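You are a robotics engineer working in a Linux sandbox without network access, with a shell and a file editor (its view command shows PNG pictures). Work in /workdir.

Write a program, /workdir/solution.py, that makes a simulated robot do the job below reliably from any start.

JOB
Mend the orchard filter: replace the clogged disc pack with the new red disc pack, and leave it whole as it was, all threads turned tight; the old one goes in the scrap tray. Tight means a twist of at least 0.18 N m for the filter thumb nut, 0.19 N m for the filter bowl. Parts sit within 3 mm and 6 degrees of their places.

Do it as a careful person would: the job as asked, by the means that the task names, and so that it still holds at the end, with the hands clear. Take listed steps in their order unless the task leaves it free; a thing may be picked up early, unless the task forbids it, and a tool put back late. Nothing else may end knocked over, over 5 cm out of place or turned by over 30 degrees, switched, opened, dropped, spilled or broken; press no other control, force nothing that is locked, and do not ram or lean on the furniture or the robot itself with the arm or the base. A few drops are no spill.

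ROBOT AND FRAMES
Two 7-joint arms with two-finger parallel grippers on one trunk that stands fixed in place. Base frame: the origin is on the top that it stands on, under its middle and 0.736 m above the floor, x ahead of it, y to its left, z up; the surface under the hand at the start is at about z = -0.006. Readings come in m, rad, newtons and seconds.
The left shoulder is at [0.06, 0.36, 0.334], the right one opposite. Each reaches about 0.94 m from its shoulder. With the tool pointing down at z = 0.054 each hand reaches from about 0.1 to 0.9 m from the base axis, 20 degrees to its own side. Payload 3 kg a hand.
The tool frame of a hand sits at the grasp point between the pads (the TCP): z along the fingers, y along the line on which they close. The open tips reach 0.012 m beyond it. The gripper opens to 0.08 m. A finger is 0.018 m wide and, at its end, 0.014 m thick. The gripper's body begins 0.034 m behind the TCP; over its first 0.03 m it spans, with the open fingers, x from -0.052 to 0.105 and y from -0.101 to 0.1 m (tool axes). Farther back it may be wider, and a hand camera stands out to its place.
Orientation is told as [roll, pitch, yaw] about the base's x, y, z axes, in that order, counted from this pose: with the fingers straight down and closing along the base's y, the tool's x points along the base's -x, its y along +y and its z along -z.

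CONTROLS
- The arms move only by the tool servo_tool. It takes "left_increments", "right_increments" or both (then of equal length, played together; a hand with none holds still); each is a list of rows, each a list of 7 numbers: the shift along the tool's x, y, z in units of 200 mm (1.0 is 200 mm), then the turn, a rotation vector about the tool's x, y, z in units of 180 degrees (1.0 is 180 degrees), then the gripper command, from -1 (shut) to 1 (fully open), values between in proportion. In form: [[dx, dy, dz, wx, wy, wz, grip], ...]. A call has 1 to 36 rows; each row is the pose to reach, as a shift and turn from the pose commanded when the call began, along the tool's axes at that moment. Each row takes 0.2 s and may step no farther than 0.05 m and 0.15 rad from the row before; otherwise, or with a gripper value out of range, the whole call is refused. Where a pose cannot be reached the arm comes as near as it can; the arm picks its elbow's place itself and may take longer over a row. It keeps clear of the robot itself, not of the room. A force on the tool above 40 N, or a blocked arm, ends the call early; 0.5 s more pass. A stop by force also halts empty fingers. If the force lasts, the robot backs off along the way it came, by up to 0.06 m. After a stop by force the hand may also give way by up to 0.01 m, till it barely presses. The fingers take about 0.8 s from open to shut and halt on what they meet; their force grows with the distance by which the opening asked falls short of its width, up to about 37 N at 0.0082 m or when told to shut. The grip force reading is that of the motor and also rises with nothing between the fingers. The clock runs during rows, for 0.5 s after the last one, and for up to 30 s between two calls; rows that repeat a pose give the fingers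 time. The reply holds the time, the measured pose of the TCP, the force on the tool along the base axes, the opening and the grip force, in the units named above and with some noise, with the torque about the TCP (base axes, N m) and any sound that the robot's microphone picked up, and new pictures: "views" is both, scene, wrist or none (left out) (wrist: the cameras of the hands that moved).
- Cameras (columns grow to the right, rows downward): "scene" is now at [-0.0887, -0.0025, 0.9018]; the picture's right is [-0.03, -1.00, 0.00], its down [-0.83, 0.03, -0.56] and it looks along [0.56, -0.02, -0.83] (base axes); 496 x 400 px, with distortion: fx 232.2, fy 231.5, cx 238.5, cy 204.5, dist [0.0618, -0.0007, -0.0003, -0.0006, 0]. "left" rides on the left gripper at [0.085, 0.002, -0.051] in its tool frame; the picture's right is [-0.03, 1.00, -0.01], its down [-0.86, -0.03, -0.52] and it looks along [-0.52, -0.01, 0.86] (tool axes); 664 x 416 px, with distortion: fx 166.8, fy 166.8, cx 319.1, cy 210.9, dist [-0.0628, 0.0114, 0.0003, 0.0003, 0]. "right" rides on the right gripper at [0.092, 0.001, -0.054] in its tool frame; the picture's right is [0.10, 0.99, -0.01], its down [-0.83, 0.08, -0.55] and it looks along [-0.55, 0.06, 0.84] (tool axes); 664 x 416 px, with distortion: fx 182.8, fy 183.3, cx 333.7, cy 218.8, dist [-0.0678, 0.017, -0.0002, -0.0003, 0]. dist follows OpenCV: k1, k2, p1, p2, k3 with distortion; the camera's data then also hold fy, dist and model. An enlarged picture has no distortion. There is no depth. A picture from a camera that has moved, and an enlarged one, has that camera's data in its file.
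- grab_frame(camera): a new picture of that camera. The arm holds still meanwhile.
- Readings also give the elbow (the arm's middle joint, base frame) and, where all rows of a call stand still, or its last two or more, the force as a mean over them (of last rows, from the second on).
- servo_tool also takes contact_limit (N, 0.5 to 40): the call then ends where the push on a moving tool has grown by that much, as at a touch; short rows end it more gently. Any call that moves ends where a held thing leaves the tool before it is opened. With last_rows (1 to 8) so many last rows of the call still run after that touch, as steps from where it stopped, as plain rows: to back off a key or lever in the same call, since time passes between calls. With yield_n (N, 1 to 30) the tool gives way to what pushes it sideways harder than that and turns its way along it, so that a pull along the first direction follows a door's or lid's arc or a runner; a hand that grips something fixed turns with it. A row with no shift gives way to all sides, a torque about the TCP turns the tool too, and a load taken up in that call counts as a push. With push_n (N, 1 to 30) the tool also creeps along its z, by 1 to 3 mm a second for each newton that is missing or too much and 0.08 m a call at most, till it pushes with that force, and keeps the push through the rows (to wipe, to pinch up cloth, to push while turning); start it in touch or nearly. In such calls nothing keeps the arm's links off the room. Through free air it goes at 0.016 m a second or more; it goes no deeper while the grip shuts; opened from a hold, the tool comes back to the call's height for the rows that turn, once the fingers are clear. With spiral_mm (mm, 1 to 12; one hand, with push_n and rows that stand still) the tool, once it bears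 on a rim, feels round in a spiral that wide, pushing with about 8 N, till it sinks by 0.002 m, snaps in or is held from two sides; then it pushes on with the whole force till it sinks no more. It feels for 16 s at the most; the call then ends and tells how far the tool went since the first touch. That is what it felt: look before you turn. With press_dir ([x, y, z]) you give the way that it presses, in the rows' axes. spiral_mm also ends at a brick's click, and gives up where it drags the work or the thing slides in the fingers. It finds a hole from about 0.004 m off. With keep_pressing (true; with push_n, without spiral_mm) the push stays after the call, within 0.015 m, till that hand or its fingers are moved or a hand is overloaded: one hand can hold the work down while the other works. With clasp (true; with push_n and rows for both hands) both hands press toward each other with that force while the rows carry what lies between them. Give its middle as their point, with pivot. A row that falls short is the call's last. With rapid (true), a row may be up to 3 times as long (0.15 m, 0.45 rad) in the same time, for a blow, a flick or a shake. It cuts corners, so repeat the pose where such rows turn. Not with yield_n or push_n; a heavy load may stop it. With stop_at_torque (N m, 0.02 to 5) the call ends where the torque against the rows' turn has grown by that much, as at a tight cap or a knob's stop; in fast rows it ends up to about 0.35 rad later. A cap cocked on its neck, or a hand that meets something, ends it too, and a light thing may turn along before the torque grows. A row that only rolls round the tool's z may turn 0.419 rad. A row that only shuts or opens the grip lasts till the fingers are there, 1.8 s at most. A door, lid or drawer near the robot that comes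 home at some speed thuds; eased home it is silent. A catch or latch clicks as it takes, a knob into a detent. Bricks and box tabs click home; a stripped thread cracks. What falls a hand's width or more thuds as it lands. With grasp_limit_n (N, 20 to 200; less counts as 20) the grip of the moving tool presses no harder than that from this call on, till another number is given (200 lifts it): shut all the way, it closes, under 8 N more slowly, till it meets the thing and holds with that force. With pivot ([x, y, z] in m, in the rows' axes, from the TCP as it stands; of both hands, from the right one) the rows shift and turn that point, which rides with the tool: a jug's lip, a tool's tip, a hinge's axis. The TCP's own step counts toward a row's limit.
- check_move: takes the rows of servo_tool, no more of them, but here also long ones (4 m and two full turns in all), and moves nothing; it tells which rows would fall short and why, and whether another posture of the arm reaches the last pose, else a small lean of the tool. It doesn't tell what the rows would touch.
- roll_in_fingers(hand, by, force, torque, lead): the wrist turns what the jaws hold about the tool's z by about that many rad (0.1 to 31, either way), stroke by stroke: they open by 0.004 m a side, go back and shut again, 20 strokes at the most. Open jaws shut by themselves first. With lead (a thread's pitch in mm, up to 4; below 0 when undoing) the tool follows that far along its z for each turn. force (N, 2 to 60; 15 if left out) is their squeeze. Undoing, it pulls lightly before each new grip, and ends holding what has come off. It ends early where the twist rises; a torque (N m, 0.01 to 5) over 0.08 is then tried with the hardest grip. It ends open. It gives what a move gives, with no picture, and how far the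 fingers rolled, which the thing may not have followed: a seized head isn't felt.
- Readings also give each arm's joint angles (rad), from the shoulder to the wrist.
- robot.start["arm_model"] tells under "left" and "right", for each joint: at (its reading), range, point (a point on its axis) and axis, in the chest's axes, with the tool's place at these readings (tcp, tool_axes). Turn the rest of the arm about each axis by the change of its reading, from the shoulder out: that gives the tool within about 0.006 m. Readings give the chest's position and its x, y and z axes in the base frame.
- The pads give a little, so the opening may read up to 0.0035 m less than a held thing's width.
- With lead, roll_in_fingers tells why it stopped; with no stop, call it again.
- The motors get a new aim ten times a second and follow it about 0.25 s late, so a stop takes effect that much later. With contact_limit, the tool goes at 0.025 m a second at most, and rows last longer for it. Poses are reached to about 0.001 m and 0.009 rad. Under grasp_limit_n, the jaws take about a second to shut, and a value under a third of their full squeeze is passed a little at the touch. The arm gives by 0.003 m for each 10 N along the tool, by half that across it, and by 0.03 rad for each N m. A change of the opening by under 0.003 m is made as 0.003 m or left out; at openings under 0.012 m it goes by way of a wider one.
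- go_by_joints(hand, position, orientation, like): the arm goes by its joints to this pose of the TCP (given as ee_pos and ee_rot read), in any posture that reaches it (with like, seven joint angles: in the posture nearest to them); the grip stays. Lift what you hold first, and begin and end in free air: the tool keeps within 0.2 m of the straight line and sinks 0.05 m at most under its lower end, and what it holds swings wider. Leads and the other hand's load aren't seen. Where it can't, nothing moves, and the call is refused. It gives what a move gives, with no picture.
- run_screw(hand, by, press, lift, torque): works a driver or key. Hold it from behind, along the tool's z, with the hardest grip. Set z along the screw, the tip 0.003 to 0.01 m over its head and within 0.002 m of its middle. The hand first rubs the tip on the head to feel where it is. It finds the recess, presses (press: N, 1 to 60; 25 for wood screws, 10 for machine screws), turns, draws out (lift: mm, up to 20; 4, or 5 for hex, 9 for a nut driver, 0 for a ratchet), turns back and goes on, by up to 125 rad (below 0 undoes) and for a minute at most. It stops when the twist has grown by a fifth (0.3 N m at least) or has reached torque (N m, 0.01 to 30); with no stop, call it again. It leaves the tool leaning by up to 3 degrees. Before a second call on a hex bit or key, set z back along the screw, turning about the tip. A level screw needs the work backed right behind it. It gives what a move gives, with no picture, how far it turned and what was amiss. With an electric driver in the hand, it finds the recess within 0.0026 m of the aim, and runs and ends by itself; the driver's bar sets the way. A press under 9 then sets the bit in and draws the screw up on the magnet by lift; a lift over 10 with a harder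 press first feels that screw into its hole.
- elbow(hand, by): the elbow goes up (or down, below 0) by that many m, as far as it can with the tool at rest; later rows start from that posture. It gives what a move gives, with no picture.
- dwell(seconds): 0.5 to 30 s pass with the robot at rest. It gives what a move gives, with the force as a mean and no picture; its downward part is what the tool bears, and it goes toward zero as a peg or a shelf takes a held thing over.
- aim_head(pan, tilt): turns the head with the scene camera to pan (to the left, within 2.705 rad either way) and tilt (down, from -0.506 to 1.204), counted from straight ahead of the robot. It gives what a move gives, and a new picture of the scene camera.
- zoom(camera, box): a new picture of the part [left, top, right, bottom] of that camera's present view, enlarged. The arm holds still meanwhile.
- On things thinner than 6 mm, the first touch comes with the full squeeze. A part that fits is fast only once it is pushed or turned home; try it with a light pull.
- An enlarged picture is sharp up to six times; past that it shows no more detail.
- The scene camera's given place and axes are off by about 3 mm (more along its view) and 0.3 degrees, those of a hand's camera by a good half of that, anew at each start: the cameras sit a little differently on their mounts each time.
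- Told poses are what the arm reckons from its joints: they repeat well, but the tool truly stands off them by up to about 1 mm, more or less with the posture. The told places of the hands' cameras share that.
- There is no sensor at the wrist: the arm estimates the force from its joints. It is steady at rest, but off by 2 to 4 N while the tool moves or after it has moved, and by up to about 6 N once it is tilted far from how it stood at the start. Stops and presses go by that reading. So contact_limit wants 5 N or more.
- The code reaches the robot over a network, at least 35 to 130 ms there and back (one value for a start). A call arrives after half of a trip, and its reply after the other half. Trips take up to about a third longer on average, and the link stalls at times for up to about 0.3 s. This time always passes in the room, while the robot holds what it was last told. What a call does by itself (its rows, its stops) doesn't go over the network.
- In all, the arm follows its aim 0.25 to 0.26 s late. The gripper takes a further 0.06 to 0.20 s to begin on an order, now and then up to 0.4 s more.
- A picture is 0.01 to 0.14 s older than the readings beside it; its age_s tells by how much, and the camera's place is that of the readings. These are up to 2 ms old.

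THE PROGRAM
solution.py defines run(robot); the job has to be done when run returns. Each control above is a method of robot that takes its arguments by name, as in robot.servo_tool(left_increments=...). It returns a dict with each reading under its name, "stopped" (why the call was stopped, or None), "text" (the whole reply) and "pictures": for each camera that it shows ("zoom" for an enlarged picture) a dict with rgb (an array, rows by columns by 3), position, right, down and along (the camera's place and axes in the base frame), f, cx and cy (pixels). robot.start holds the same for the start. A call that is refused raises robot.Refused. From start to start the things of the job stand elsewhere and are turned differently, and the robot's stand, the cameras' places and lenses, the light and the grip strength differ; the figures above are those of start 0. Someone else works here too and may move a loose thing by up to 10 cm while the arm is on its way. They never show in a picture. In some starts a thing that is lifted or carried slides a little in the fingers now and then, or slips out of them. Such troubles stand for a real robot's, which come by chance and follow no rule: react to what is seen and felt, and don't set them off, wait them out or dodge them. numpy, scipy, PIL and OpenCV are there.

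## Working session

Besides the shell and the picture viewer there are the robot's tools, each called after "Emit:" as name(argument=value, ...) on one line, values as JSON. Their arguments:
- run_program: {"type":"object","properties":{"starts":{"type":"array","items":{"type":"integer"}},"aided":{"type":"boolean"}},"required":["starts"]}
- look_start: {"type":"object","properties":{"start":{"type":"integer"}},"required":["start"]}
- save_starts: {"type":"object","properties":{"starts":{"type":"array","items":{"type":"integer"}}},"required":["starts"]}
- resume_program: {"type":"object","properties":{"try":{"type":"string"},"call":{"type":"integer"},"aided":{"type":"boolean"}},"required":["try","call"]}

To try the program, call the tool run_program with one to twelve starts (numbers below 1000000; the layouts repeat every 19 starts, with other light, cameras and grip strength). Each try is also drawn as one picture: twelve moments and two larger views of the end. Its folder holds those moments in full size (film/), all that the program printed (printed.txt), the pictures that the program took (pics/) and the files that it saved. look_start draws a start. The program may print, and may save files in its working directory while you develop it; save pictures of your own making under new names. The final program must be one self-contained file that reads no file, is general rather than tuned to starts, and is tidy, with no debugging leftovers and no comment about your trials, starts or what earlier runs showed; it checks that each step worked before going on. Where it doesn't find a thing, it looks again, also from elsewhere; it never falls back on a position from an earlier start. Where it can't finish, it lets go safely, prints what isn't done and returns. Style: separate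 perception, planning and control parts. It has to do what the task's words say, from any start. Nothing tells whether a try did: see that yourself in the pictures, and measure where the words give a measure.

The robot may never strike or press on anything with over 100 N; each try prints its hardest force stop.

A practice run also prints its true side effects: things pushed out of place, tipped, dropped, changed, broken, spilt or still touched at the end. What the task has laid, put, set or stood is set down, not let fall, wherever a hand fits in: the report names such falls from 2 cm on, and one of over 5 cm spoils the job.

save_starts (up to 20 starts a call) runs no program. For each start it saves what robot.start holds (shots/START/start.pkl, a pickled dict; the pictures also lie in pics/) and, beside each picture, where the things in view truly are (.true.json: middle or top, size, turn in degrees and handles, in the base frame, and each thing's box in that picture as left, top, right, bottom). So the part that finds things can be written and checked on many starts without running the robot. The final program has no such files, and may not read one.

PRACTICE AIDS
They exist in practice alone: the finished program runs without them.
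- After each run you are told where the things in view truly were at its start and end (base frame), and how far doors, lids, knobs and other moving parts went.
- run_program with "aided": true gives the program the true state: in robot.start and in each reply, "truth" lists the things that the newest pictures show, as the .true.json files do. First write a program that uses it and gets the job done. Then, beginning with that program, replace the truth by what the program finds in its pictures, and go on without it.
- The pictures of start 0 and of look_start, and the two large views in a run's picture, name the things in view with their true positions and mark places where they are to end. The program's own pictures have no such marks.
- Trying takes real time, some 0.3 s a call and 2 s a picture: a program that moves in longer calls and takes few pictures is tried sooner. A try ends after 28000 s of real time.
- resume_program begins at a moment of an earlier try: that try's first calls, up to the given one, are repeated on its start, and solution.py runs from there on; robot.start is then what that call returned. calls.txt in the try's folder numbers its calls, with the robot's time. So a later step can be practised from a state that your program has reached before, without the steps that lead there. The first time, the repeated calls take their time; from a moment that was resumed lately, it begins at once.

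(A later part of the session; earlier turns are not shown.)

```bash
cd /workdir && cat src/35_find.py src/50_plan.py
```

```text
CELL = 0.005
GRID = np.dstack(np.meshgrid(np.arange(0, 0.95, CELL), np.arange(-0.7, 0.5, CELL), 0, indexing="ij"))
IN_FRONT = GRID[..., 0] > 0.14      # of the robot's own body
TABLE_AREA = rectangle(0.83, 1.02) + [0.465, -0.09, 0]
TALLEST = 0.28      # of the things on the table that are no part of the job


def cells_of(points):
    """The rows and the columns of the grid under the points."""
    cells = np.rint((points[..., :2] - GRID[0, 0, :2]) / CELL).astype(int)
    return tuple(np.moveaxis(np.clip(cells, 0, np.array(GRID.shape[:2]) - 1), -1, 0))


def filled(size, corners):
    """A mask of the convex hull of the corners, which are given as column and row."""
    hull = cv2.convexHull(np.rint(corners).astype(np.int32).reshape(-1, 2))
    return cv2.fillConvexPoly(np.zeros(size, np.uint8), hull, 1) > 0


def depth_in(mask):
    """For each cell of the grid, how far it lies inside the mask."""
    return ndimage.distance_transform_edt(mask) * CELL


class Overview:
    """What one picture of the whole table tells."""

    def __init__(self, picture, table):
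        self.picture = picture
        self.ground = GRID + table * UP
        self.bare_pixels = self._bare_pixels()
        self.explained = self.bare_pixels.copy()
        self.bare = self._on_grid(self.bare_pixels)
        self.on_table = depth_in(filled(self.bare.shape, np.argwhere(self.bare)[:, ::-1])) > 0.015

    def _bare_pixels(self):
        """The wide, even patches that have the hue which prevails in front of the robot."""
        tone = np.log(self.picture.smooth + 5)
        hue = tone - tone.mean(axis=2, keepdims=True)
        slope = np.linalg.norm(np.gradient(tone, axis=(0, 1)), axis=(0, 3))
        front = filled(slope.shape, self.picture.project(rectangle(0.3, 0.8) + 0.45 * X))
        off = np.linalg.norm(hue - np.median(hue[front & (slope < 0.03)], axis=0), axis=2)
        even = ndimage.binary_opening(((slope < 0.04) & (off < 0.05)) | ((slope < 0.1) & (off < 0.035)))
        labels, count = ndimage.label(even)
        patches = np.arange(1, count + 1)
        good = ((ndimage.sum(even, labels, patches) > 150)
                & (np.array(ndimage.median(off, labels, patches)) < 0.033))
        return ndimage.binary_dilation(np.isin(labels, patches[good]))

    def _on_grid(self, mask, height=0.0):
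        pixels = self.picture.project(self.ground + height * UP)
        return (sample(mask.astype(np.float32), pixels) > 0.5) & self.picture.contains(pixels)

    def _unexplained(self):
        return self.on_table & ~self._on_grid(self.explained)

    def explain(self, thing, pose):
        """Marks the pixels that a known thing accounts for."""
        for corners in thing.bulk:
            widened = around(pose @ corners.reshape(-1, 1, 3), 0.012)
            self.explained |= filled(self.explained.shape, self.picture.project(widened))

    def find_flat(self, thing):
        """The pose of a wide, four-cornered thing that stands on the table, or None."""
        top = thing.bulk[0][1]
        alike = ndimage.uniform_filter(self.picture.likeness(thing, self.ground + top.mean(axis=0)), 19)
        places = self.ground[(depth_in(self._unexplained()) > 0.65 * top[:, 1].max()) & (alike > 0.45)]
        if not len(places):
            return None
        poses = [Pose(R=turn(angle * UP)) for angle in np.arange(0, 180, 5) * DEGREE]
        fit = search(self.picture, thing.shape, poses, places, CELL, (0.01, 0.01, 0, 0, 0, 0.1), keep=2)
        return fit.pose if fit.support > 0.4 else None

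    def _fits(self, part, stances):
        """In each patch of the table that shows the part's colour, the best fit of these stances."""
        height = stances[0].p[2]
        alike = self.picture.likeness(part, self.ground + height * UP)
        alike = ndimage.uniform_filter(alike * ~self._on_grid(self.bare_pixels, height), 5)
        spots = self.ground[(alike > 0.35) & self.on_table & IN_FRONT]
        patches = np.round(spots / 0.06) * 0.06
        for patch in np.unique(patches, axis=0):
            yield search(self.picture, part.shape, [pose.shifted(patch) for pose in stances],
                         spots[apart(patches, patch) == 0] - patch, CELL,
                         (0.005, 0.005, 0.005, 0.05, 0.05, 0), keep=1)

    def sightings(self, part, count):
        """The poses in which a loose part most likely stands or lies, going by outline and colour."""
        fits = [*self._fits(part, [resting(part, 0)]), *self._fits(part, leaning(part, 0, [90]))]
        scores = [self.picture.agreement(part.shape, fit.pose, np.zeros((1, 3)), 0)[0]
                  * colour_match(self.picture, part, fit.pose) for fit in fits]
        poses = []
        for k in np.argsort(scores)[::-1]:
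            if scores[k] > 0.4 and all(apart(fits[k].pose.p, other.p) > 0.03 for other in poses):
                poses.append(fits[k].pose)
        return poses[:count]

    def clutter(self):
        """For each cell, the greatest height that an unknown thing there can have."""
        explained = ndimage.binary_closing(self.explained, iterations=3) | self.explained
        heights = np.zeros(self.bare.shape)
        for height in np.arange(0, TALLEST, CELL):
            heights[~self._on_grid(explained, height)] = height + CELL
        return heights * (self.on_table & ~self._on_grid(explained))


def spins(part, pose):
    """The pose in as many turns about its axis as the part's flats call for."""
    count = 4 if part.sides < 20 else 1
    return [pose @ Pose(R=turn(2 * math.pi * k / count / part.sides * UP)) for k in range(count)]


def leaning(part, spot, leans):
    """Poses in which the part rests on the spot, leaning all ways round by each of these degrees."""
    girth = 2 * math.pi * math.hypot(part.foot, part.width / 2)
    return [resting(part, spot, turn(way)) for lean in np.radians(leans)
            for way in polygon(lean, max(8, round(girth * math.sin(lean) / 0.008)))]


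def colour_match(picture, part, pose):
    return picture.likeness(part, pose @ part.core[None]).mean()


def find_upright(picture, part, guess, reach):
    """The pose of a part that stands upright within reach of the guess, or None."""
    step = reach / 6
    shape = [KNOB] if part is BOWL else part.shape[:2]
    fit = search(picture, shape, spins(part, Pose(guess)), lattice([reach] * 3, step), step,
                 (0.01, 0.01, 0.01, 0, 0, 0.3), keep=6)
    return fit.pose if fit.support > 0.5 and colour_match(picture, part, fit.pose) > 0.3 else None


def find_loose(picture, part, spot):
    """The pose of a part that stands, leans or lies near that spot, or None."""
    shifts = lattice((0.021, 0.021, 0.012), 0.003) + 0.006 * UP
    upright = search(picture, part.shape, spins(part, resting(part, spot)), shifts, 0.003,
                     (0.01, 0.01, 0.01, 0, 0, 0.3), keep=6)
    other = search(picture, part.shape, leaning(part, spot, [12, 30, 60, 90]), shifts, 0.003,
                   (0.01, 0.01, 0.01, 0.3, 0.3, 0.3), keep=10)
    fit = other if other.support > upright.support + 0.05 else upright
    return fit.pose if fit.support > 0.55 and colour_match(picture, part, fit.pose) > 0.3 else None


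def find_held(picture, part, tool, hold):
    """The pose of a held part in the tool's frame, or None. It may have slid and turned since hold."""
    expected = Pose(hold.p * [1, 0, 1], hold.R)
    for reach, step, tilts in ((0.002, 0.001, [0]), (0.014, 0.001, range(-60, 61, 4))):
        poses = [tool @ Pose(expected.p, turn(tilt * DEGREE * Y) @ expected.R) for tilt in tilts]
        fit = search(picture, part.shape, poses, lattice((reach, 0, reach), step) @ tool.R.T, step,
                     (0.005, 0.0005, 0.005, 0.003, 0.1, 0.1), keep=6)
        if fit.support > 0.6:
            break
    return tool.inverse() @ fit.pose if fit.support > 0.45 else None


def find_spindle(picture, guess):
    """The pose of the bare spindle near the guess, or None."""
    fit = search(picture, SPINDLE.shape, [guess], lattice((0.01, 0.01, 0), 0.0005), 0.0005,
                 (0.005, 0.005, 0, 0, 0, 0))
    return fit.pose if fit.support > 0.55 else None


def find_pads(picture, tool):
    """The pose at which the hand camera sees the open pads, in the tool's frame, or None."""
    fit = search(picture, PADS, [tool], lattice([0.005] * 3, 0.001), 0.001, [0.003] * 3 + [0.004] * 3)
    return tool.inverse() @ fit.pose if fit.support > 0.8 else None


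def read_packs(picture, head):
    """The disc packs on the spindle, from the lowest up, by the colours of their near sides."""
    facing = bearing(picture.pose.p - head.p)
    side = np.array([heading(facing + angle) for angle in np.linspace(-0.6, 0.6, 9)]) * RED.width / 2
    points = head.p + side + (STACK_SEAT + RED.foot * np.array([1, 3, 5]))[:, None, None] * UP
    alike = {pack: picture.likeness(pack, points).mean(axis=1) for pack in (CLOGGED, YELLOW, BLUE)}
    return max(itertools.permutations(alike),
               key=lambda order: sum(alike[pack][level] for level, pack in enumerate(order)))


# ==================================================================================================
# Planning
#
# The fingers always close along a level line, so a yaw and a tilt tell how the tool is turned.
# The hand camera sits behind the fingers, as seen along the yaw. A positive tilt raises it and
# swings the palm ahead.
# ==================================================================================================

FINGERS_DOWN = np.diag([-1.0, 1.0, -1.0])
SHOULDER = np.array([0.06, -0.36, 0.334])
SIDE_TILT = 42 * DEGREE         # lets the spindle pass between the palm and the camera
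OTHER_TILTS = np.radians([0, 20, 42, 62, 76, 88])
VIEW_TILT = 30 * DEGREE         # makes the hand camera look straight down
WRIST_RANGE = (-3.45, 1.9)      # of the last joint, short of its stops
FIRST_TURN = 1.5                # that a part is turned into its thread before it is let go
WIDE_OPEN = 0.08
PLAY = 0.016                    # by which the fingers open wider than a part
CLEARANCE = 0.03                # from everything while the hand travels
MARGINS = (0.005, 0.015, 0.03, 0.045)
YAWS = np.arange(0, 360, 15) * DEGREE
LOOKOUTS = np.array([(0.55, -0.3, 0), (0.6, -0.05, 0), (0.45, 0.15, 0), (0.35, -0.05, 0), (0.33, -0.3, 0)])

HAND = np.vstack([box_skin(*extent, 0.025) for extent in (
    ((-0.022, 0.022), (-0.102, 0.102), (-0.10, -0.033)),
    ((-0.055, -0.02), (-0.04, 0.04), (-0.08, -0.042)),
    ((0.02, 0.118), (-0.025, 0.025), (-0.095, -0.046)),
    ((-0.048, 0.048), (-0.048, 0.048), (-0.27, -0.11)))])


def tool_pose(place, yaw, tilt):
    return Pose(place, turn(yaw * UP) @ turn(tilt * Y) @ FINGERS_DOWN)


def yaw_of(tool):
    """The tool's yaw, counted so that the wrist can turn from any yaw straight to any other."""
    middle = bearing(tool.p - SHOULDER) - np.mean(WRIST_RANGE)
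    return middle + math.remainder(bearing(tool.R[:, 1]) - math.pi / 2 - middle, 2 * math.pi)


def tilt_of(tool):
    return math.atan2(tool.R[2, 0], -tool.R[2, 2])


def tilt_in(hold):
    """The tool's tilt at which a part that is held so stands upright."""
    return math.atan2(hold.axis[0], -hold.axis[2])


def glide(start, end, step=0.04):
    """Poses that lead from start to end, close enough together to be the rows of a move."""
    first, last = (np.array([*tool.p, yaw_of(tool), tilt_of(tool)]) for tool in (start, end))
    change = last - first
    count = math.ceil(max(np.linalg.norm(change[:3]) / step, np.linalg.norm(change[3:]) / 0.125, 0.1))
    return [tool_pose(v[:3], *v[3:]) for v in np.linspace(first, last, count + 1)[1:]]


def sweep(start, end):
    """Poses that lead straight from start to end while turning the shorter way round."""
    shift, rotation = start.step_to(end)
    return [start @ Pose(share * shift, turn(share * rotation)) for share in np.linspace(0, 1, 41)[1:]]


def helix(start, axis, angle, pitch):
    """Poses that screw the tool down by the angle, about the vertical through a place."""
    return [Pose(axis - a * pitch / (2 * math.pi) * UP, turn(-a * UP)) @ start.shifted(-axis)
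            for a in np.linspace(0, angle, math.ceil(angle / 0.125) + 1)[1:]]


def distinct(tools):
    """The tool poses, without those that are much like an earlier one."""
    given = []
    for tool in tools:
        if not any(tool.is_near(other, 0.02, 0.2) for other in given):
            given.append(tool)
            yield tool


def fingers(opening):
    """Points over both fingers, in the tool's frame."""
    finger = np.vstack([box_skin((-0.009, 0.009), (0, 0.014), (-0.008, 0.012), 0.02),
                        box_skin((-0.011, 0.011), (0.008, 0.027), (-0.033, -0.015), 0.025)])
    return np.vstack([(finger + opening / 2 * Y) * [1, side, 1] for side in (-1, 1)])


def arm_at(tools):
    """For each tool pose roughly: points over the wrist and forearm, and how awkward it is (0 to 1)."""
    p, R = np.array([tool.p for tool in tools]), np.array([tool.R for tool in tools])
    along = R[:, :, 2]
    flange = p - 0.207 * along
    elbow = SHOULDER + 0.35 * (flange - SHOULDER) * [1, 1, 0] + 0.25 * UP
    hinge = unit(np.cross(along, elbow - flange))
    inward = np.cross(hinge, along)
    wrist = flange + 0.088 * inward
    forearm = unit(elbow - wrist)
    centres = np.stack([wrist + 0.06 * hinge, wrist - 0.06 * hinge, wrist + 0.1 * forearm + 0.04 * hinge,
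                        wrist + 0.1 * forearm - 0.04 * hinge, wrist + 0.2 * forearm], axis=1)
    roll = np.arctan2(np.sum(R[:, :, 0] * hinge, axis=1), np.sum(R[:, :, 0] * inward, axis=1))
    roll = (roll - np.mean(WRIST_RANGE) + math.pi) % (2 * math.pi) - math.pi
    bend = np.arccos(-np.sum(forearm * along, axis=1))
    strains = [np.abs(roll) / 2.5, np.abs(np.linalg.norm(wrist - SHOULDER, axis=1) - 0.48) / 0.21,
               np.abs(bend - 1.3) / 1.1]
    return around(centres[:, :, None], 0.065).reshape(len(tools), -1, 3), np.max(strains, axis=0)


class Bench:
    """Where everything stands, and what room that leaves the arm."""

    def __init__(self):
        self.places = {}        # the pose of each thing that is known and not on the spindle
        self.stack = [CLOGGED, YELLOW, BLUE, COLLAR, NUT, BOWL]
        self.clutter = np.zeros(GRID.shape[:2])
        self.on_table = np.zeros(GRID.shape[:2], bool)

    @property
    def table(self):
        return self.places[HEAD].p[2] if HEAD in self.places else 0.0

    def seat_height(self, part):
        """How high over the table the part stands in the filter: in the stack, or else on top of it."""
        below = itertools.takewhile(lambda other: other is not part, self.stack)
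        return BOWL_SEAT if part is BOWL else STACK_SEAT + sum(other.foot + other.top for other in below)

    def seat(self, part):
        return Pose(self.places[HEAD].p + (self.seat_height(part) + part.foot) * UP)

    def tilt_for(self, part):
        """The tilt that the hand needs to hold the part at its seat."""
        over_tcp = SPINDLE_TIP - (self.seat_height(part) + part.foot + part.grip)
        return SIDE_TILT if over_tcp > 0.028 else 0.0

    def lift_for(self, part):
        """The lift from its seat that leaves the part well over the spindle and the nut."""
        return max(0.05, SPINDLE_TIP + 0.015 - self.seat_height(part))

    def shift_filter(self, shift):
        self.places[HEAD] = self.places[HEAD].shifted(shift)

    def on_spindle(self, pose):
        return apart(pose.p, self.places[HEAD].p) < 0.025

    def in_tray(self, pose):
        return bool(np.all(np.abs(self.places[TRAY].inverse() @ pose.p) < (0.058, 0.043, TRAY_RIM)))

    def everything(self):
        if HEAD not in self.places:
            return self.places
        return {**self.places, SPINDLE: self.places[HEAD], **{part: self.seat(part) for part in self.stack}}

    def relief(self, without=(), margin=0.0):
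        """For each cell, the height of the highest thing within the margin."""
        heights = (self.table + self.clutter).astype(np.float32)
        for thing, pose in self.everything().items():
            for corners in [] if thing in without else thing.bulk:
                covered = filled(heights.shape, np.dstack(cells_of(pose @ corners)[::-1]))
                heights[covered] = np.maximum(heights[covered], (pose @ corners)[..., 2].max())
        width = 2 * round(margin / CELL) + 1
        return cv2.dilate(heights, cv2.getStructuringElement(cv2.MORPH_ELLIPSE, (width, width)))

    def gaps(self, tools, extra, without, margins):
        """For each margin and tool pose, the least height of the arm over what is under it."""
        body = np.vstack([HAND, extra])
        points = np.concatenate([[tool @ body for tool in tools], arm_at(tools)[0]], axis=1)
        cells = cells_of(points)
        return np.array([np.min(points[..., 2] - self.relief(without, margin)[cells], axis=1)
                         for margin in margins])

    def ranked(self, tools, opening, without=(), costs=0.0):
        """Those of the tool poses that the arm has room for, the best first."""
        room = np.sum(self.gaps(tools, fingers(opening), without, MARGINS) > 0, axis=0)
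        strain = arm_at(tools)[1]
        costs = costs + 2 * strain ** 3 + 6 * 0.4 ** room
        return [tools[k] for k in np.argsort(costs) if room[k] and strain[k] < 1.15]

    def routes(self, start, end, extra, keep_low):
        """Paths up from start, over everything between and down to end: a roomy and a tight one."""
        across = [start.at_height(end.p[2]), *glide(start.at_height(end.p[2]), end, 0.03)]
        roomy, tight = end.p[2] + CLEARANCE - self.gaps(across, extra, (), (CLEARANCE, MARGINS[0]))
        tight[3:-3] = roomy[3:-3]
        for needs in (roomy, tight):
            needs = ndimage.maximum_filter1d([start.p[2], *needs, end.p[2]], 3)[1:-1]
            hump = np.minimum(np.maximum.accumulate(needs), np.maximum.accumulate(needs[::-1])[::-1])
            heights = hump if keep_low else np.full_like(hump, hump.max())
            stops = [start, *(tool.at_height(z) for tool, z in zip(across, heights)), end]
            yield [tool for a, b in itertools.pairwise(stops) for tool in glide(a, b)]
            keep_low = True

    def grips(self, part, pose, tilt):
        """Tool poses for taking the part, such that it stands upright at that tilt of the tool."""
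        if pose.lean < 5 * DEGREE:
            tools = [tool_pose(pose.p + part.grip * UP, yaw, tilt) for yaw in YAWS]
        else:
            ends = (1,) if part is BOWL or pose.lean < 60 * DEGREE else (1, -1)
            tools = [tool_pose(pose.p + part.grip * axis, bearing(side * axis), tilt + side * math.acos(axis[2]))
                     for axis in np.outer(ends, pose.axis) for side in (1, -1)]
        tools = [tool.at_height(max(tool.p[2], self.table + 0.014 + 0.006 * math.sin(tool.lean)))
                 for tool in tools]
        without = [part, SPINDLE, *self.stack] if self.on_spindle(pose) else [part]
        return self.ranked(tools, part.width + PLAY, without)

    def views(self, place, height, extra):
        """Tool poses from which the hand camera looks down on the place."""
        tools = [tool_pose(place + height * UP + 0.05 * heading(yaw), yaw, VIEW_TILT) for yaw in YAWS]
        lifts = np.maximum(0, 0.03 - self.gaps(tools, extra, (), [0.03])[0])
        return self.ranked([tool.shifted(lift * UP) for tool, lift in zip(tools, lifts)], WIDE_OPEN,
                           costs=10 * lifts)

    def fittings(self, part, hold):
        """Tool poses that hold the part at its seat in the filter."""
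        foot = self.seat(part).p - part.foot * UP
        tools = [setting(part, hold, yaw, tilt_in(hold)).shifted(foot) for yaw in YAWS]
        if part.pitch:
            least = bearing(foot - SHOULDER) - WRIST_RANGE[1] + 1.5 * FIRST_TURN
            tools = [tool for tool in tools if yaw_of(tool) > least]
        return self.ranked(tools, part.width + PLAY, [SPINDLE, *self.stack])

    def parkings(self, part, hold):
        """Tool poses that stand the part on a free spot of the table, out of the way of the work."""
        free = depth_in(self.relief() < self.table + 0.001)
        edge = depth_in(self.on_table)
        costs = 3 * apart(GRID, self.places[HEAD].p) + 15 * np.maximum(0, 0.11 - edge)
        for thing, pose in self.places.items():
            if thing is not BOARD:
                berth = 0.22 if BOWL in (part, thing) else 0.1
                costs += 20 * np.maximum(0, berth - apart(GRID, pose.p))
        girth = apart(corners_of(part, Pose()), 0).max()
        costs = np.where((free > girth + 0.022) & (edge > girth + 0.025), costs, np.inf)[::4, ::4].ravel()
        best = [k for k in np.argsort(costs)[:120] if np.isfinite(costs[k])]
        return self._settings(part, hold, GRID[::4, ::4].reshape(-1, 3)[best] + self.table * UP, costs[best])

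    def scrappings(self, part, hold):
        """Tool poses that set the part down in the tray."""
        offsets = lattice((2, 1, 0), 1) * [0.014, 0.012, 0]
        return self._settings(part, hold, self.places[TRAY] @ (offsets + TRAY_FLOOR * UP),
                              40 * apart(offsets, 0))

    def _settings(self, part, hold, spots, costs):
        """Tool poses that set the part on the spots: flat if there is room, else on its rim."""
        tools = []
        for slant in (0,) if part is BOWL else (0, 8, 16, 24, 36, 48):
            tilts = {tilt_in(hold) + sign * slant * DEGREE for sign in (-1, 1)}
            ways = [setting(part, hold, yaw, tilt) for yaw in YAWS[::2] for tilt in tilts]
            tools += self.ranked([way.shifted(spot) for spot in spots for way in ways],
                                 part.width + PLAY, costs=np.repeat(costs, len(ways)))
            if len(tools) > 100:
                break
        return tools


def setting(part, hold, yaw, tilt):
    """The tool pose that puts the held part over the origin, with its lowest point at height 0."""
    tool = tool_pose(np.zeros(3), yaw, tilt)
    foot = tool @ hold @ (-part.foot * UP)
    return tool.shifted(-np.array([*foot[:2], corners_of(part, tool @ hold)[:, 2].min()]))
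```

```bash
cd /workdir && cat src/70_control.py dev/hooks.py dev/lib.py dev/show.py dev/summ.sh dev/ed.py
```

```text
# ==================================================================================================
# Control
# ==================================================================================================

TOUCH = 6           # N, at which a careful move ends
HOVER = 0.05
ATTEMPTS = 6
ASIDE = tool_pose([0.40, -0.60, 0.42], 0, 0)
IDLE = tool_pose([-0.04, 0.85, 0.45], 100 * DEGREE, 0)


class Trouble(Exception):
    """A step has not worked out."""


class NoRoom(Trouble):
    """The arm can take none of the poses that would serve."""


class Arm:
    """Moves one arm and keeps its latest readings."""

    def __init__(self, robot, side):
        self.robot, self.side = robot, side
        self.reply = robot.start
        self.aim = self.pose        # the pose last commanded
        self.opening = WIDE_OPEN    # the opening last commanded

    def reading(self, name):
        return self.reply[f"{self.side}_{name}"]

    @property
    def pose(self):
        turned = Rotation.from_euler("xyz", self.reading("ee_rot")).as_matrix()
        return Pose(self.reading("ee_pos"), turned @ FINGERS_DOWN)

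    @property
    def on_aim(self):
        return self.aim.is_near(self.pose, 0.008, 0.04)

    @property
    def wrist(self):
        return self.reading("joint angles")[6]

    def _rows(self, steps):
        grip = 2 * self.opening / WIDE_OPEN - 1
        rows = [[*shift / 0.2, *rotation / math.pi, grip] for shift, rotation in steps]
        return {f"{self.side}_increments": np.array(rows).tolist()}

    def _play(self, steps, **options):
        """Plays steps from the aim, and tells whether they all ran."""
        self.reply = self.robot.servo_tool(**self._rows(steps), **options)
        stopped = self.reply["stopped"] or ""
        shift, rotation = steps[-1]
        self.aim = self.aim @ Pose(shift, turn(rotation))
        if not stopped and not self.on_aim:
            self.reply = self.robot.dwell(seconds=0.5)
        if not stopped and self.on_aim:
            return True
        self.aim = self.aim.at_height(self.pose.p[2]) if "row's line" in stopped else self.pose
        if "left the tool" in stopped:
            raise Trouble("a part slipped out of the fingers")
        return False

    def follow(self, path, **options):
        """Moves through the poses, and tells whether it got to the end."""
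        return all(self._play(self.aim.steps_along(path[k:k + 22]), **options)
                   for k in range(0, len(path), 22))

    def can_follow(self, path):
        stride = math.ceil(len(path) / 36)
        rows = self._rows(self.aim.steps_along(path[::-stride][::-1]))
        return f"{self.side} hand would fall short" not in self.robot.check_move(**rows)

    def travel(self, path):
        if not self.follow(path):
            raise Trouble("the arm was held up")

    def move(self, tool, step=0.02):
        self.travel(glide(self.aim, tool, step))

    def rise(self, height):
        self.move(self.aim.shifted(height * UP))

    def feel_to(self, z, limit=TOUCH):
        """Moves straight up or down to that height, and tells whether a touch ended it sooner."""
        goal = self.aim.at_height(z)
        near = goal.shifted(np.clip(self.aim.p[2] - z, 0, 0.01) * UP)
        path = glide(self.aim, near, 0.005) + glide(near, goal, 0.002)
        return not self.follow(path, contact_limit=limit)

    def wiggle_down(self):
        """Feels round for a hole while pressing down, and presses into it."""
        self._play([(0 * UP, 0 * UP)] * 2, push_n=2 * TOUCH, spiral_mm=3, press_dir=(-UP @ self.aim.R).tolist())
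        self.aim = self.pose

    def centre(self, place, point=(0, 0, 0)):
        """Works off the arm's slack until a point in the tool's frame is right over the place."""
        for gain in (1.0, 0.6, 0.5, 0.5):
            error = (place - self.pose @ point) * LEVEL
            if np.linalg.norm(error) < 0.00035:
                break
            self.move(self.aim.shifted(gain * error))

    def keep_elbow_up(self):
        if abs(self.reading("joint angles")[2]) > 0.7:
            self.reply = self.robot.elbow(hand=self.side, by=0.1)
            self.aim = self.pose

    def untangle(self):
        """Goes up and then aside by the joints, back into the kind of posture it started in."""
        self.move(self.aim.at_height(ASIDE.p[2]))
        self.reply = self.robot.go_by_joints(hand=self.side, position=ASIDE.p.tolist(), orientation=[0, 0, 0],
                                             like=self.robot.start[f"{self.side}_joint angles"])
        self.aim = self.pose

    def roll(self, angle, pitch=0.0, **options):
        """Turns about the tool's z, following a thread, and tells whether it got to the end."""
        angles = np.linspace(0, angle, math.ceil(abs(angle) / 0.4 + 0.01) + 1)[1:]
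        return self._play([(a * pitch / (2 * math.pi) * UP, a * UP) for a in angles], **options)

    def mean_twist(self, angle):
        """Turns in small steps and gives the mean of the torque readings, since each one is rough."""
        twists = []
        for _ in range(10):
            self.roll(angle / 10)
            twists.append(self.reading("torque")[2])
        return np.mean(twists)

    def open_to(self, opening):
        self.opening = opening
        self.rest()

    def rest(self):
        self._play([(0 * UP, 0 * UP)])

    def holds(self, part):
        return self.opening == 0 and abs(self.reading("grip_width") - part.width + 0.001) < 0.004


class Eyes:
    """Takes enlarged pictures and makes up for the cameras' being off their told places."""

    def __init__(self, robot, arm):
        self.robot, self.arm = robot, arm
        self.scene_camera = Camera(robot.start["pictures"]["scene"])
        self.hand_camera = Camera(robot.start["pictures"][arm.side])
        self.hand_camera.pose = arm.pose.inverse() @ self.hand_camera.pose
        self.mount = self.hand_camera.pose      # where the hand camera truly sits on the tool
        self.scene_error = np.zeros(3)

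    def from_head(self, points):
        reply = self.robot.zoom(camera="scene", box=self.scene_camera.box_round(points))
        picture = Picture(reply["pictures"]["zoom"])
        picture.pose = picture.pose.shifted(-self.scene_error)
        return picture

    def from_hand(self, points):
        self.arm.rest()
        box = self.hand_camera.box_round(self.arm.pose.inverse() @ points)
        picture = Picture(self.robot.zoom(camera=self.arm.side, box=box)["pictures"]["zoom"])
        picture.pose = self.arm.pose @ self.mount
        return picture

    def calibrate(self):
        """Finds out where the hand camera sits by a look at the open fingers."""
        picture = self.from_hand(self.arm.pose @ block(rectangle(0.02, 0.115), -0.01, 0.012))
        pads = find_pads(picture, self.arm.pose)
        if pads is not None:
            self.mount = pads.inverse() @ self.mount
        return pads is not None




# ---------------- dev hooks ----------------
import pickle, time, traceback, os
np.set_printoptions(precision=1,suppress=True,linewidth=220)
_LOG=open('dev.log','w'); _N=[0]; _TR={}; _CL=[0.0]; _SUP=[]
def log(*a): print(f'[{_N[0]} {_CL[0]:.0f}]',*a,file=_LOG,flush=True)
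class _Proxy:
    def __init__(s,r): s.r=r; s.start=r.start; s.Refused=r.Refused
    def __getattr__(s,n):
        f=getattr(s.r,n)
        def g(**k):
            r=f(**k); _N[0]+=1; _CL[0]=r.get('clock',_CL[0])
            if r.get('pictures'):
                _TR.clear(); t=r.get('truth') or []
                for o in (t['things'] if isinstance(t,dict) else t): _TR[o['name']]=o
            ex=[l for l in r['text'].split('\n') if not l.startswith(('left_','right_','chest','head pan','clock','left joints','right joints','stops so far','truth')) and 'times; it has' not in l]
            if n=='check_move':
                if 'fall short' in r['text']: log('   check:',r['text'][28:150])
            elif n in('elbow','go_by_joints'): log(n,'    elbow',np.array(r['right_joint angles']),r['stopped'])
            elif n not in('zoom','grab_frame') and (ex or r['stopped']):
                log('   ',n,'|'.join(ex)[:200].replace('the force on the tool changed by as much as was asked; the commanded pose now lies on the row\'s line, as far along as the tool got','TOUCH'),'z %.1f'%(1000*r['right_ee_pos'][2]),'F',np.array(r['right_wrist_force']),'Tz',r['right_torque'][2],'w',r['right_grip_width'])
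            return r
        return g
_NAME={'collar':'filter collar','thumb nut':'filter thumb nut','bowl':'filter bowl'}
def _true(part):
    o=_TR.get(_NAME.get(part.name,part.name))
    if o is None: return None,None
    return np.array(o['centre']),o['tilt']
def _err(part,pose):
    c,t=_true(part)
    if c is None or pose is None: return ''
    return f'ERR {1000*(pose@((part.top-part.foot)/2*UP)-c)} lean {pose.lean/DEGREE:.1f}/{t}'
_search=search
def search(*a,**k):
    f=_search(*a,**k); _SUP.append(round(f.support,2)); return f
def _enc(x):
    if isinstance(x,Picture): return ('pic',dict(rgb=x.rgb.astype(np.uint8),position=x.pose.p,right=x.pose.R[:,0],down=x.pose.R[:,1],along=x.pose.R[:,2],f=x.focal[0],cx=x.centre[0],cy=x.centre[1]))
    if isinstance(x,Thing): return ('thing',x.name)
    if isinstance(x,Pose): return ('pose',(x.p,x.R))
    if isinstance(x,(tuple,list)): return ('list',[_enc(y) for y in x])
    return ('raw',x)
def _wrap_find(name):
    f=globals()[name]
    def g(*a):
        _SUP.clear(); t=time.process_time(); r=f(*a); t=time.process_time()-t
        pickle.dump((name,[_enc(x) for x in a],_enc(r),dict(_TR)),open(f'f{_N[0]:03d}_{name}.pkl','wb'))
        part=next((x for x in a if isinstance(x,Thing)),None); info=''
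        if r is None: info='NONE'
        elif name=='find_held': info=f'hold {1000*r.p} tilt {tilt_in(r)/DEGREE:.1f} (was {1000*a[3].p} {tilt_in(a[3])/DEGREE:.1f}) '+_err(part,a[2]@r)
        elif name=='find_pads': info=1000*r.p
        elif name=='read_packs': info=[p.name for p in r]
        elif name=='find_spindle': info=f'off {1000*(r.p-a[1].p)}'+(f" ERR {1000*(r.p-_TR['filter head']['centre'])[:2]}" if 'filter head' in _TR else '')
        elif isinstance(part,Part): info=f'off {1000*(r.p-getattr(a[2],"p",a[2]))} lean {r.lean/DEGREE:.1f} '+_err(part,r)
        else: info=1000*r.p
        log('  ',name,part.name if part else '',_SUP,info,f'{t:.1f}s'); return r
    globals()[name]=g
for _n in [n for n in list(globals()) if n.startswith('find_') or n=='read_packs']: _wrap_find(_n)
def _dump(j):
    b=j.bench
    pickle.dump(dict(places={t.name:(p.p,p.R) for t,p in b.places.items()},stack=[t.name for t in b.stack],clutter=b.clutter.astype(np.float16),on_table=b.on_table,load=j.load and j.load.name,hold=j.hold and (j.hold.p,j.hold.R),aim=(j.arm.aim.p,j.arm.aim.R),opening=j.arm.opening,mount=(j.eyes.mount.p,j.eyes.mount.R),scene_error=j.eyes.scene_error,scene=j.overview and _enc(j.overview.picture),explained=j.overview and j.overview.explained),open(f'b{_N[0]:03d}.pkl','wb'))
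_mt=Arm.mean_twist
def _mt2(s,a):
    r=_mt(s,a); log('    mean twist %.3f gf %.0f'%(r,s.reading('gripper_force'))); return r
Arm.mean_twist=_mt2
_ov=Overview.__init__
def _ov2(s,p,t):
    pickle.dump(('overview',[_enc(p),_enc(t)],_enc(None),dict(_TR)),open(f'f{_N[0]:03d}_overview.pkl','wb')); _ov(s,p,t)
Overview.__init__=_ov2
def _wrap(cls,name):
    f=getattr(cls,name)
    def g(s,*a,**k):
        if name in ('park','put_on','pick_up','discard'): _dump(s)
        if name!='approach': log(name,*[x.name for x in a if isinstance(x,Thing)])
        try: r=f(s,*a,**k)
        except Trouble as e:
            if not hasattr(e,'seen'): e.seen=1; log('TROUBLE',e); _dump(s)
            raise
        if name=='approach': log('   at',np.round(1000*r.p),'yaw %.0f tilt %.0f'%(yaw_of(r)/DEGREE,tilt_of(r)/DEGREE),'gaps',np.round(1000*s.bench.gaps([r],np.zeros((0,3)),[SPINDLE,*s.bench.stack],MARGINS)[:,0]) if HEAD in s.bench.places else '','q',np.array(s.arm.reading('joint angles')))
        return r
    setattr(cls,name,g)
for _n in ('get_ready','survey','approach','remove','install','take_off','pick_up','park','discard','put_on','screw_on','unscrew','finish'): _wrap(Job,_n)
_run=run
def run(robot):
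    try: _run(_Proxy(robot))
    except Exception: log(traceback.format_exc()); print('CRASH',traceback.format_exc()[-300:])
def _restore(robot,f):
    d=pickle.load(open(f,'rb')); T={t.name:t for t in list(globals().values()) if isinstance(t,Thing)}
    r=_Proxy(robot); st=dict(r.dwell(seconds=0.5)); st['pictures']={c:r.grab_frame(camera=c)['pictures'][c] for c in ('scene','right')}; r.start=st
    j=Job(r); b=j.bench; b.places={T[k]:Pose(*v) for k,v in d['places'].items()}; b.stack=[T[k] for k in d['stack']]
    b.clutter=d['clutter'].astype(float); b.on_table=d['on_table']; j.load=T.get(d['load']); j.hold=d['hold'] and Pose(*d['hold'])
    j.arm.aim=Pose(*d['aim']); j.arm.opening=d['opening']; j.eyes.mount=Pose(*d['mount']); j.eyes.scene_error=d['scene_error']
    j.overview=Overview(Picture(d['scene'][1]),b.table)
    if 'explained' in d: j.overview.explained=d['explained']
    return j
import glob,pickle,json,sys,time
for _f in sorted(glob.glob('/workdir/src/*.py')): exec(compile(open(_f).read(),_f,'exec'))
sys.path.insert(0,'/workdir/dev')
from mont import mont
from util import load, truth
np.set_printoptions(precision=4,suppress=True,linewidth=200)
def tool_of(r): return Pose(r['right_ee_pos'],Rotation.from_euler('xyz',r['right_ee_rot']).as_matrix()@FINGERS_DOWN)
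def draw(pic,shape,pose,im=None,col=(0,0,255),txt=None):
    if im is None: im=np.ascontiguousarray(pic.rgb[:,:,::-1].astype(np.uint8))
    for u,v in pic.project(pic.outline(shape,pose)[0]): cv2.circle(im,(int(u*16),int(v*16)),20,col,-1,cv2.LINE_AA,4)
    if txt: cv2.putText(im,txt,(5,25),0,0.8,(0,0,255),2)
    return im
S7=[1,2,3,4,6,8,9,12,15,16]
def log7(s): return pickle.load(open(f'/workdir/runs/007_start{s}/log.pkl','rb'))
def log13(s): return pickle.load(open(f'/workdir/runs/0{13 if s<10 else 14}_start{s}/log.pkl','rb'))
_THINGS={t.name:t for t in list(globals().values()) if isinstance(t,Thing)}
def dec(x):
    k,v=x
    return Picture(v) if k=='pic' else _THINGS[v] if k=='thing' else Pose(*v) if k=='pose' else [dec(y) for y in v] if k=='list' else v
def case(f):
    n,a,r,t=pickle.load(open(f,'rb')); return n,[dec(x) for x in a],dec(r),t
def show_case(f):
    n,a,r,t=case(f); pic=a[0]; im=np.ascontiguousarray(pic.rgb[:,:,::-1].astype(np.uint8))
    if isinstance(r,Pose) and isinstance(a[1],Thing): draw(pic,a[1].shape,a[2]@r if n=='find_held' else r,im)
    cv2.putText(im,f.replace('runs/',''),(5,20),0,0.6,(0,0,255),2); return im
def bench_of(f):
    d=pickle.load(open(f,'rb')); b=Bench(); b.places={_THINGS[k]:Pose(*v) for k,v in d['places'].items()}; b.stack=[_THINGS[k] for k in d['stack']]
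    b.clutter=d['clutter'].astype(float); b.on_table=d['on_table']
    return b,_THINGS.get(d['load']),d['hold'] and Pose(*d['hold']),Pose(*d['aim']),d
exec(open('/workdir/dev/lib.py').read())
mont('/workdir/my/show.png',[show_case(f) if f.endswith('pkl') else f for f in sys.argv[3:]],int(sys.argv[1]),int(sys.argv[2]))
cd /workdir/runs; for d in $1_start*; do echo "== $d $(grep -h 'mean twist' $d/dev.log | awk '{if($7<3) b=$5; else printf "%.2f(gf %s) ", $5-b, $7}')"; grep -h -E "TROUBLE|NONE|heard|Traceback|Error|slid|force on the tool rose" $d/dev.log | cut -c1-170 | head -${2:-8}; done
def sub(p,a,b):
    import glob
    p=p if '/' in p else glob.glob(f'/workdir/src/*{p}*.py')[0]
    s=open(p).read(); assert s.count(a)==1,(p,s.count(a),a); open(p,'w').write(s.replace(a,b))
def between(p,a,b,new):
    import glob
    p=p if '/' in p else glob.glob(f'/workdir/src/*{p}*.py')[0]
    s=open(p).read(); assert s.count(a)==1,(p,a); i=s.index(a); j=s.index(b,i+1); open(p,'w').write(s[:i]+new+s[j:])
```

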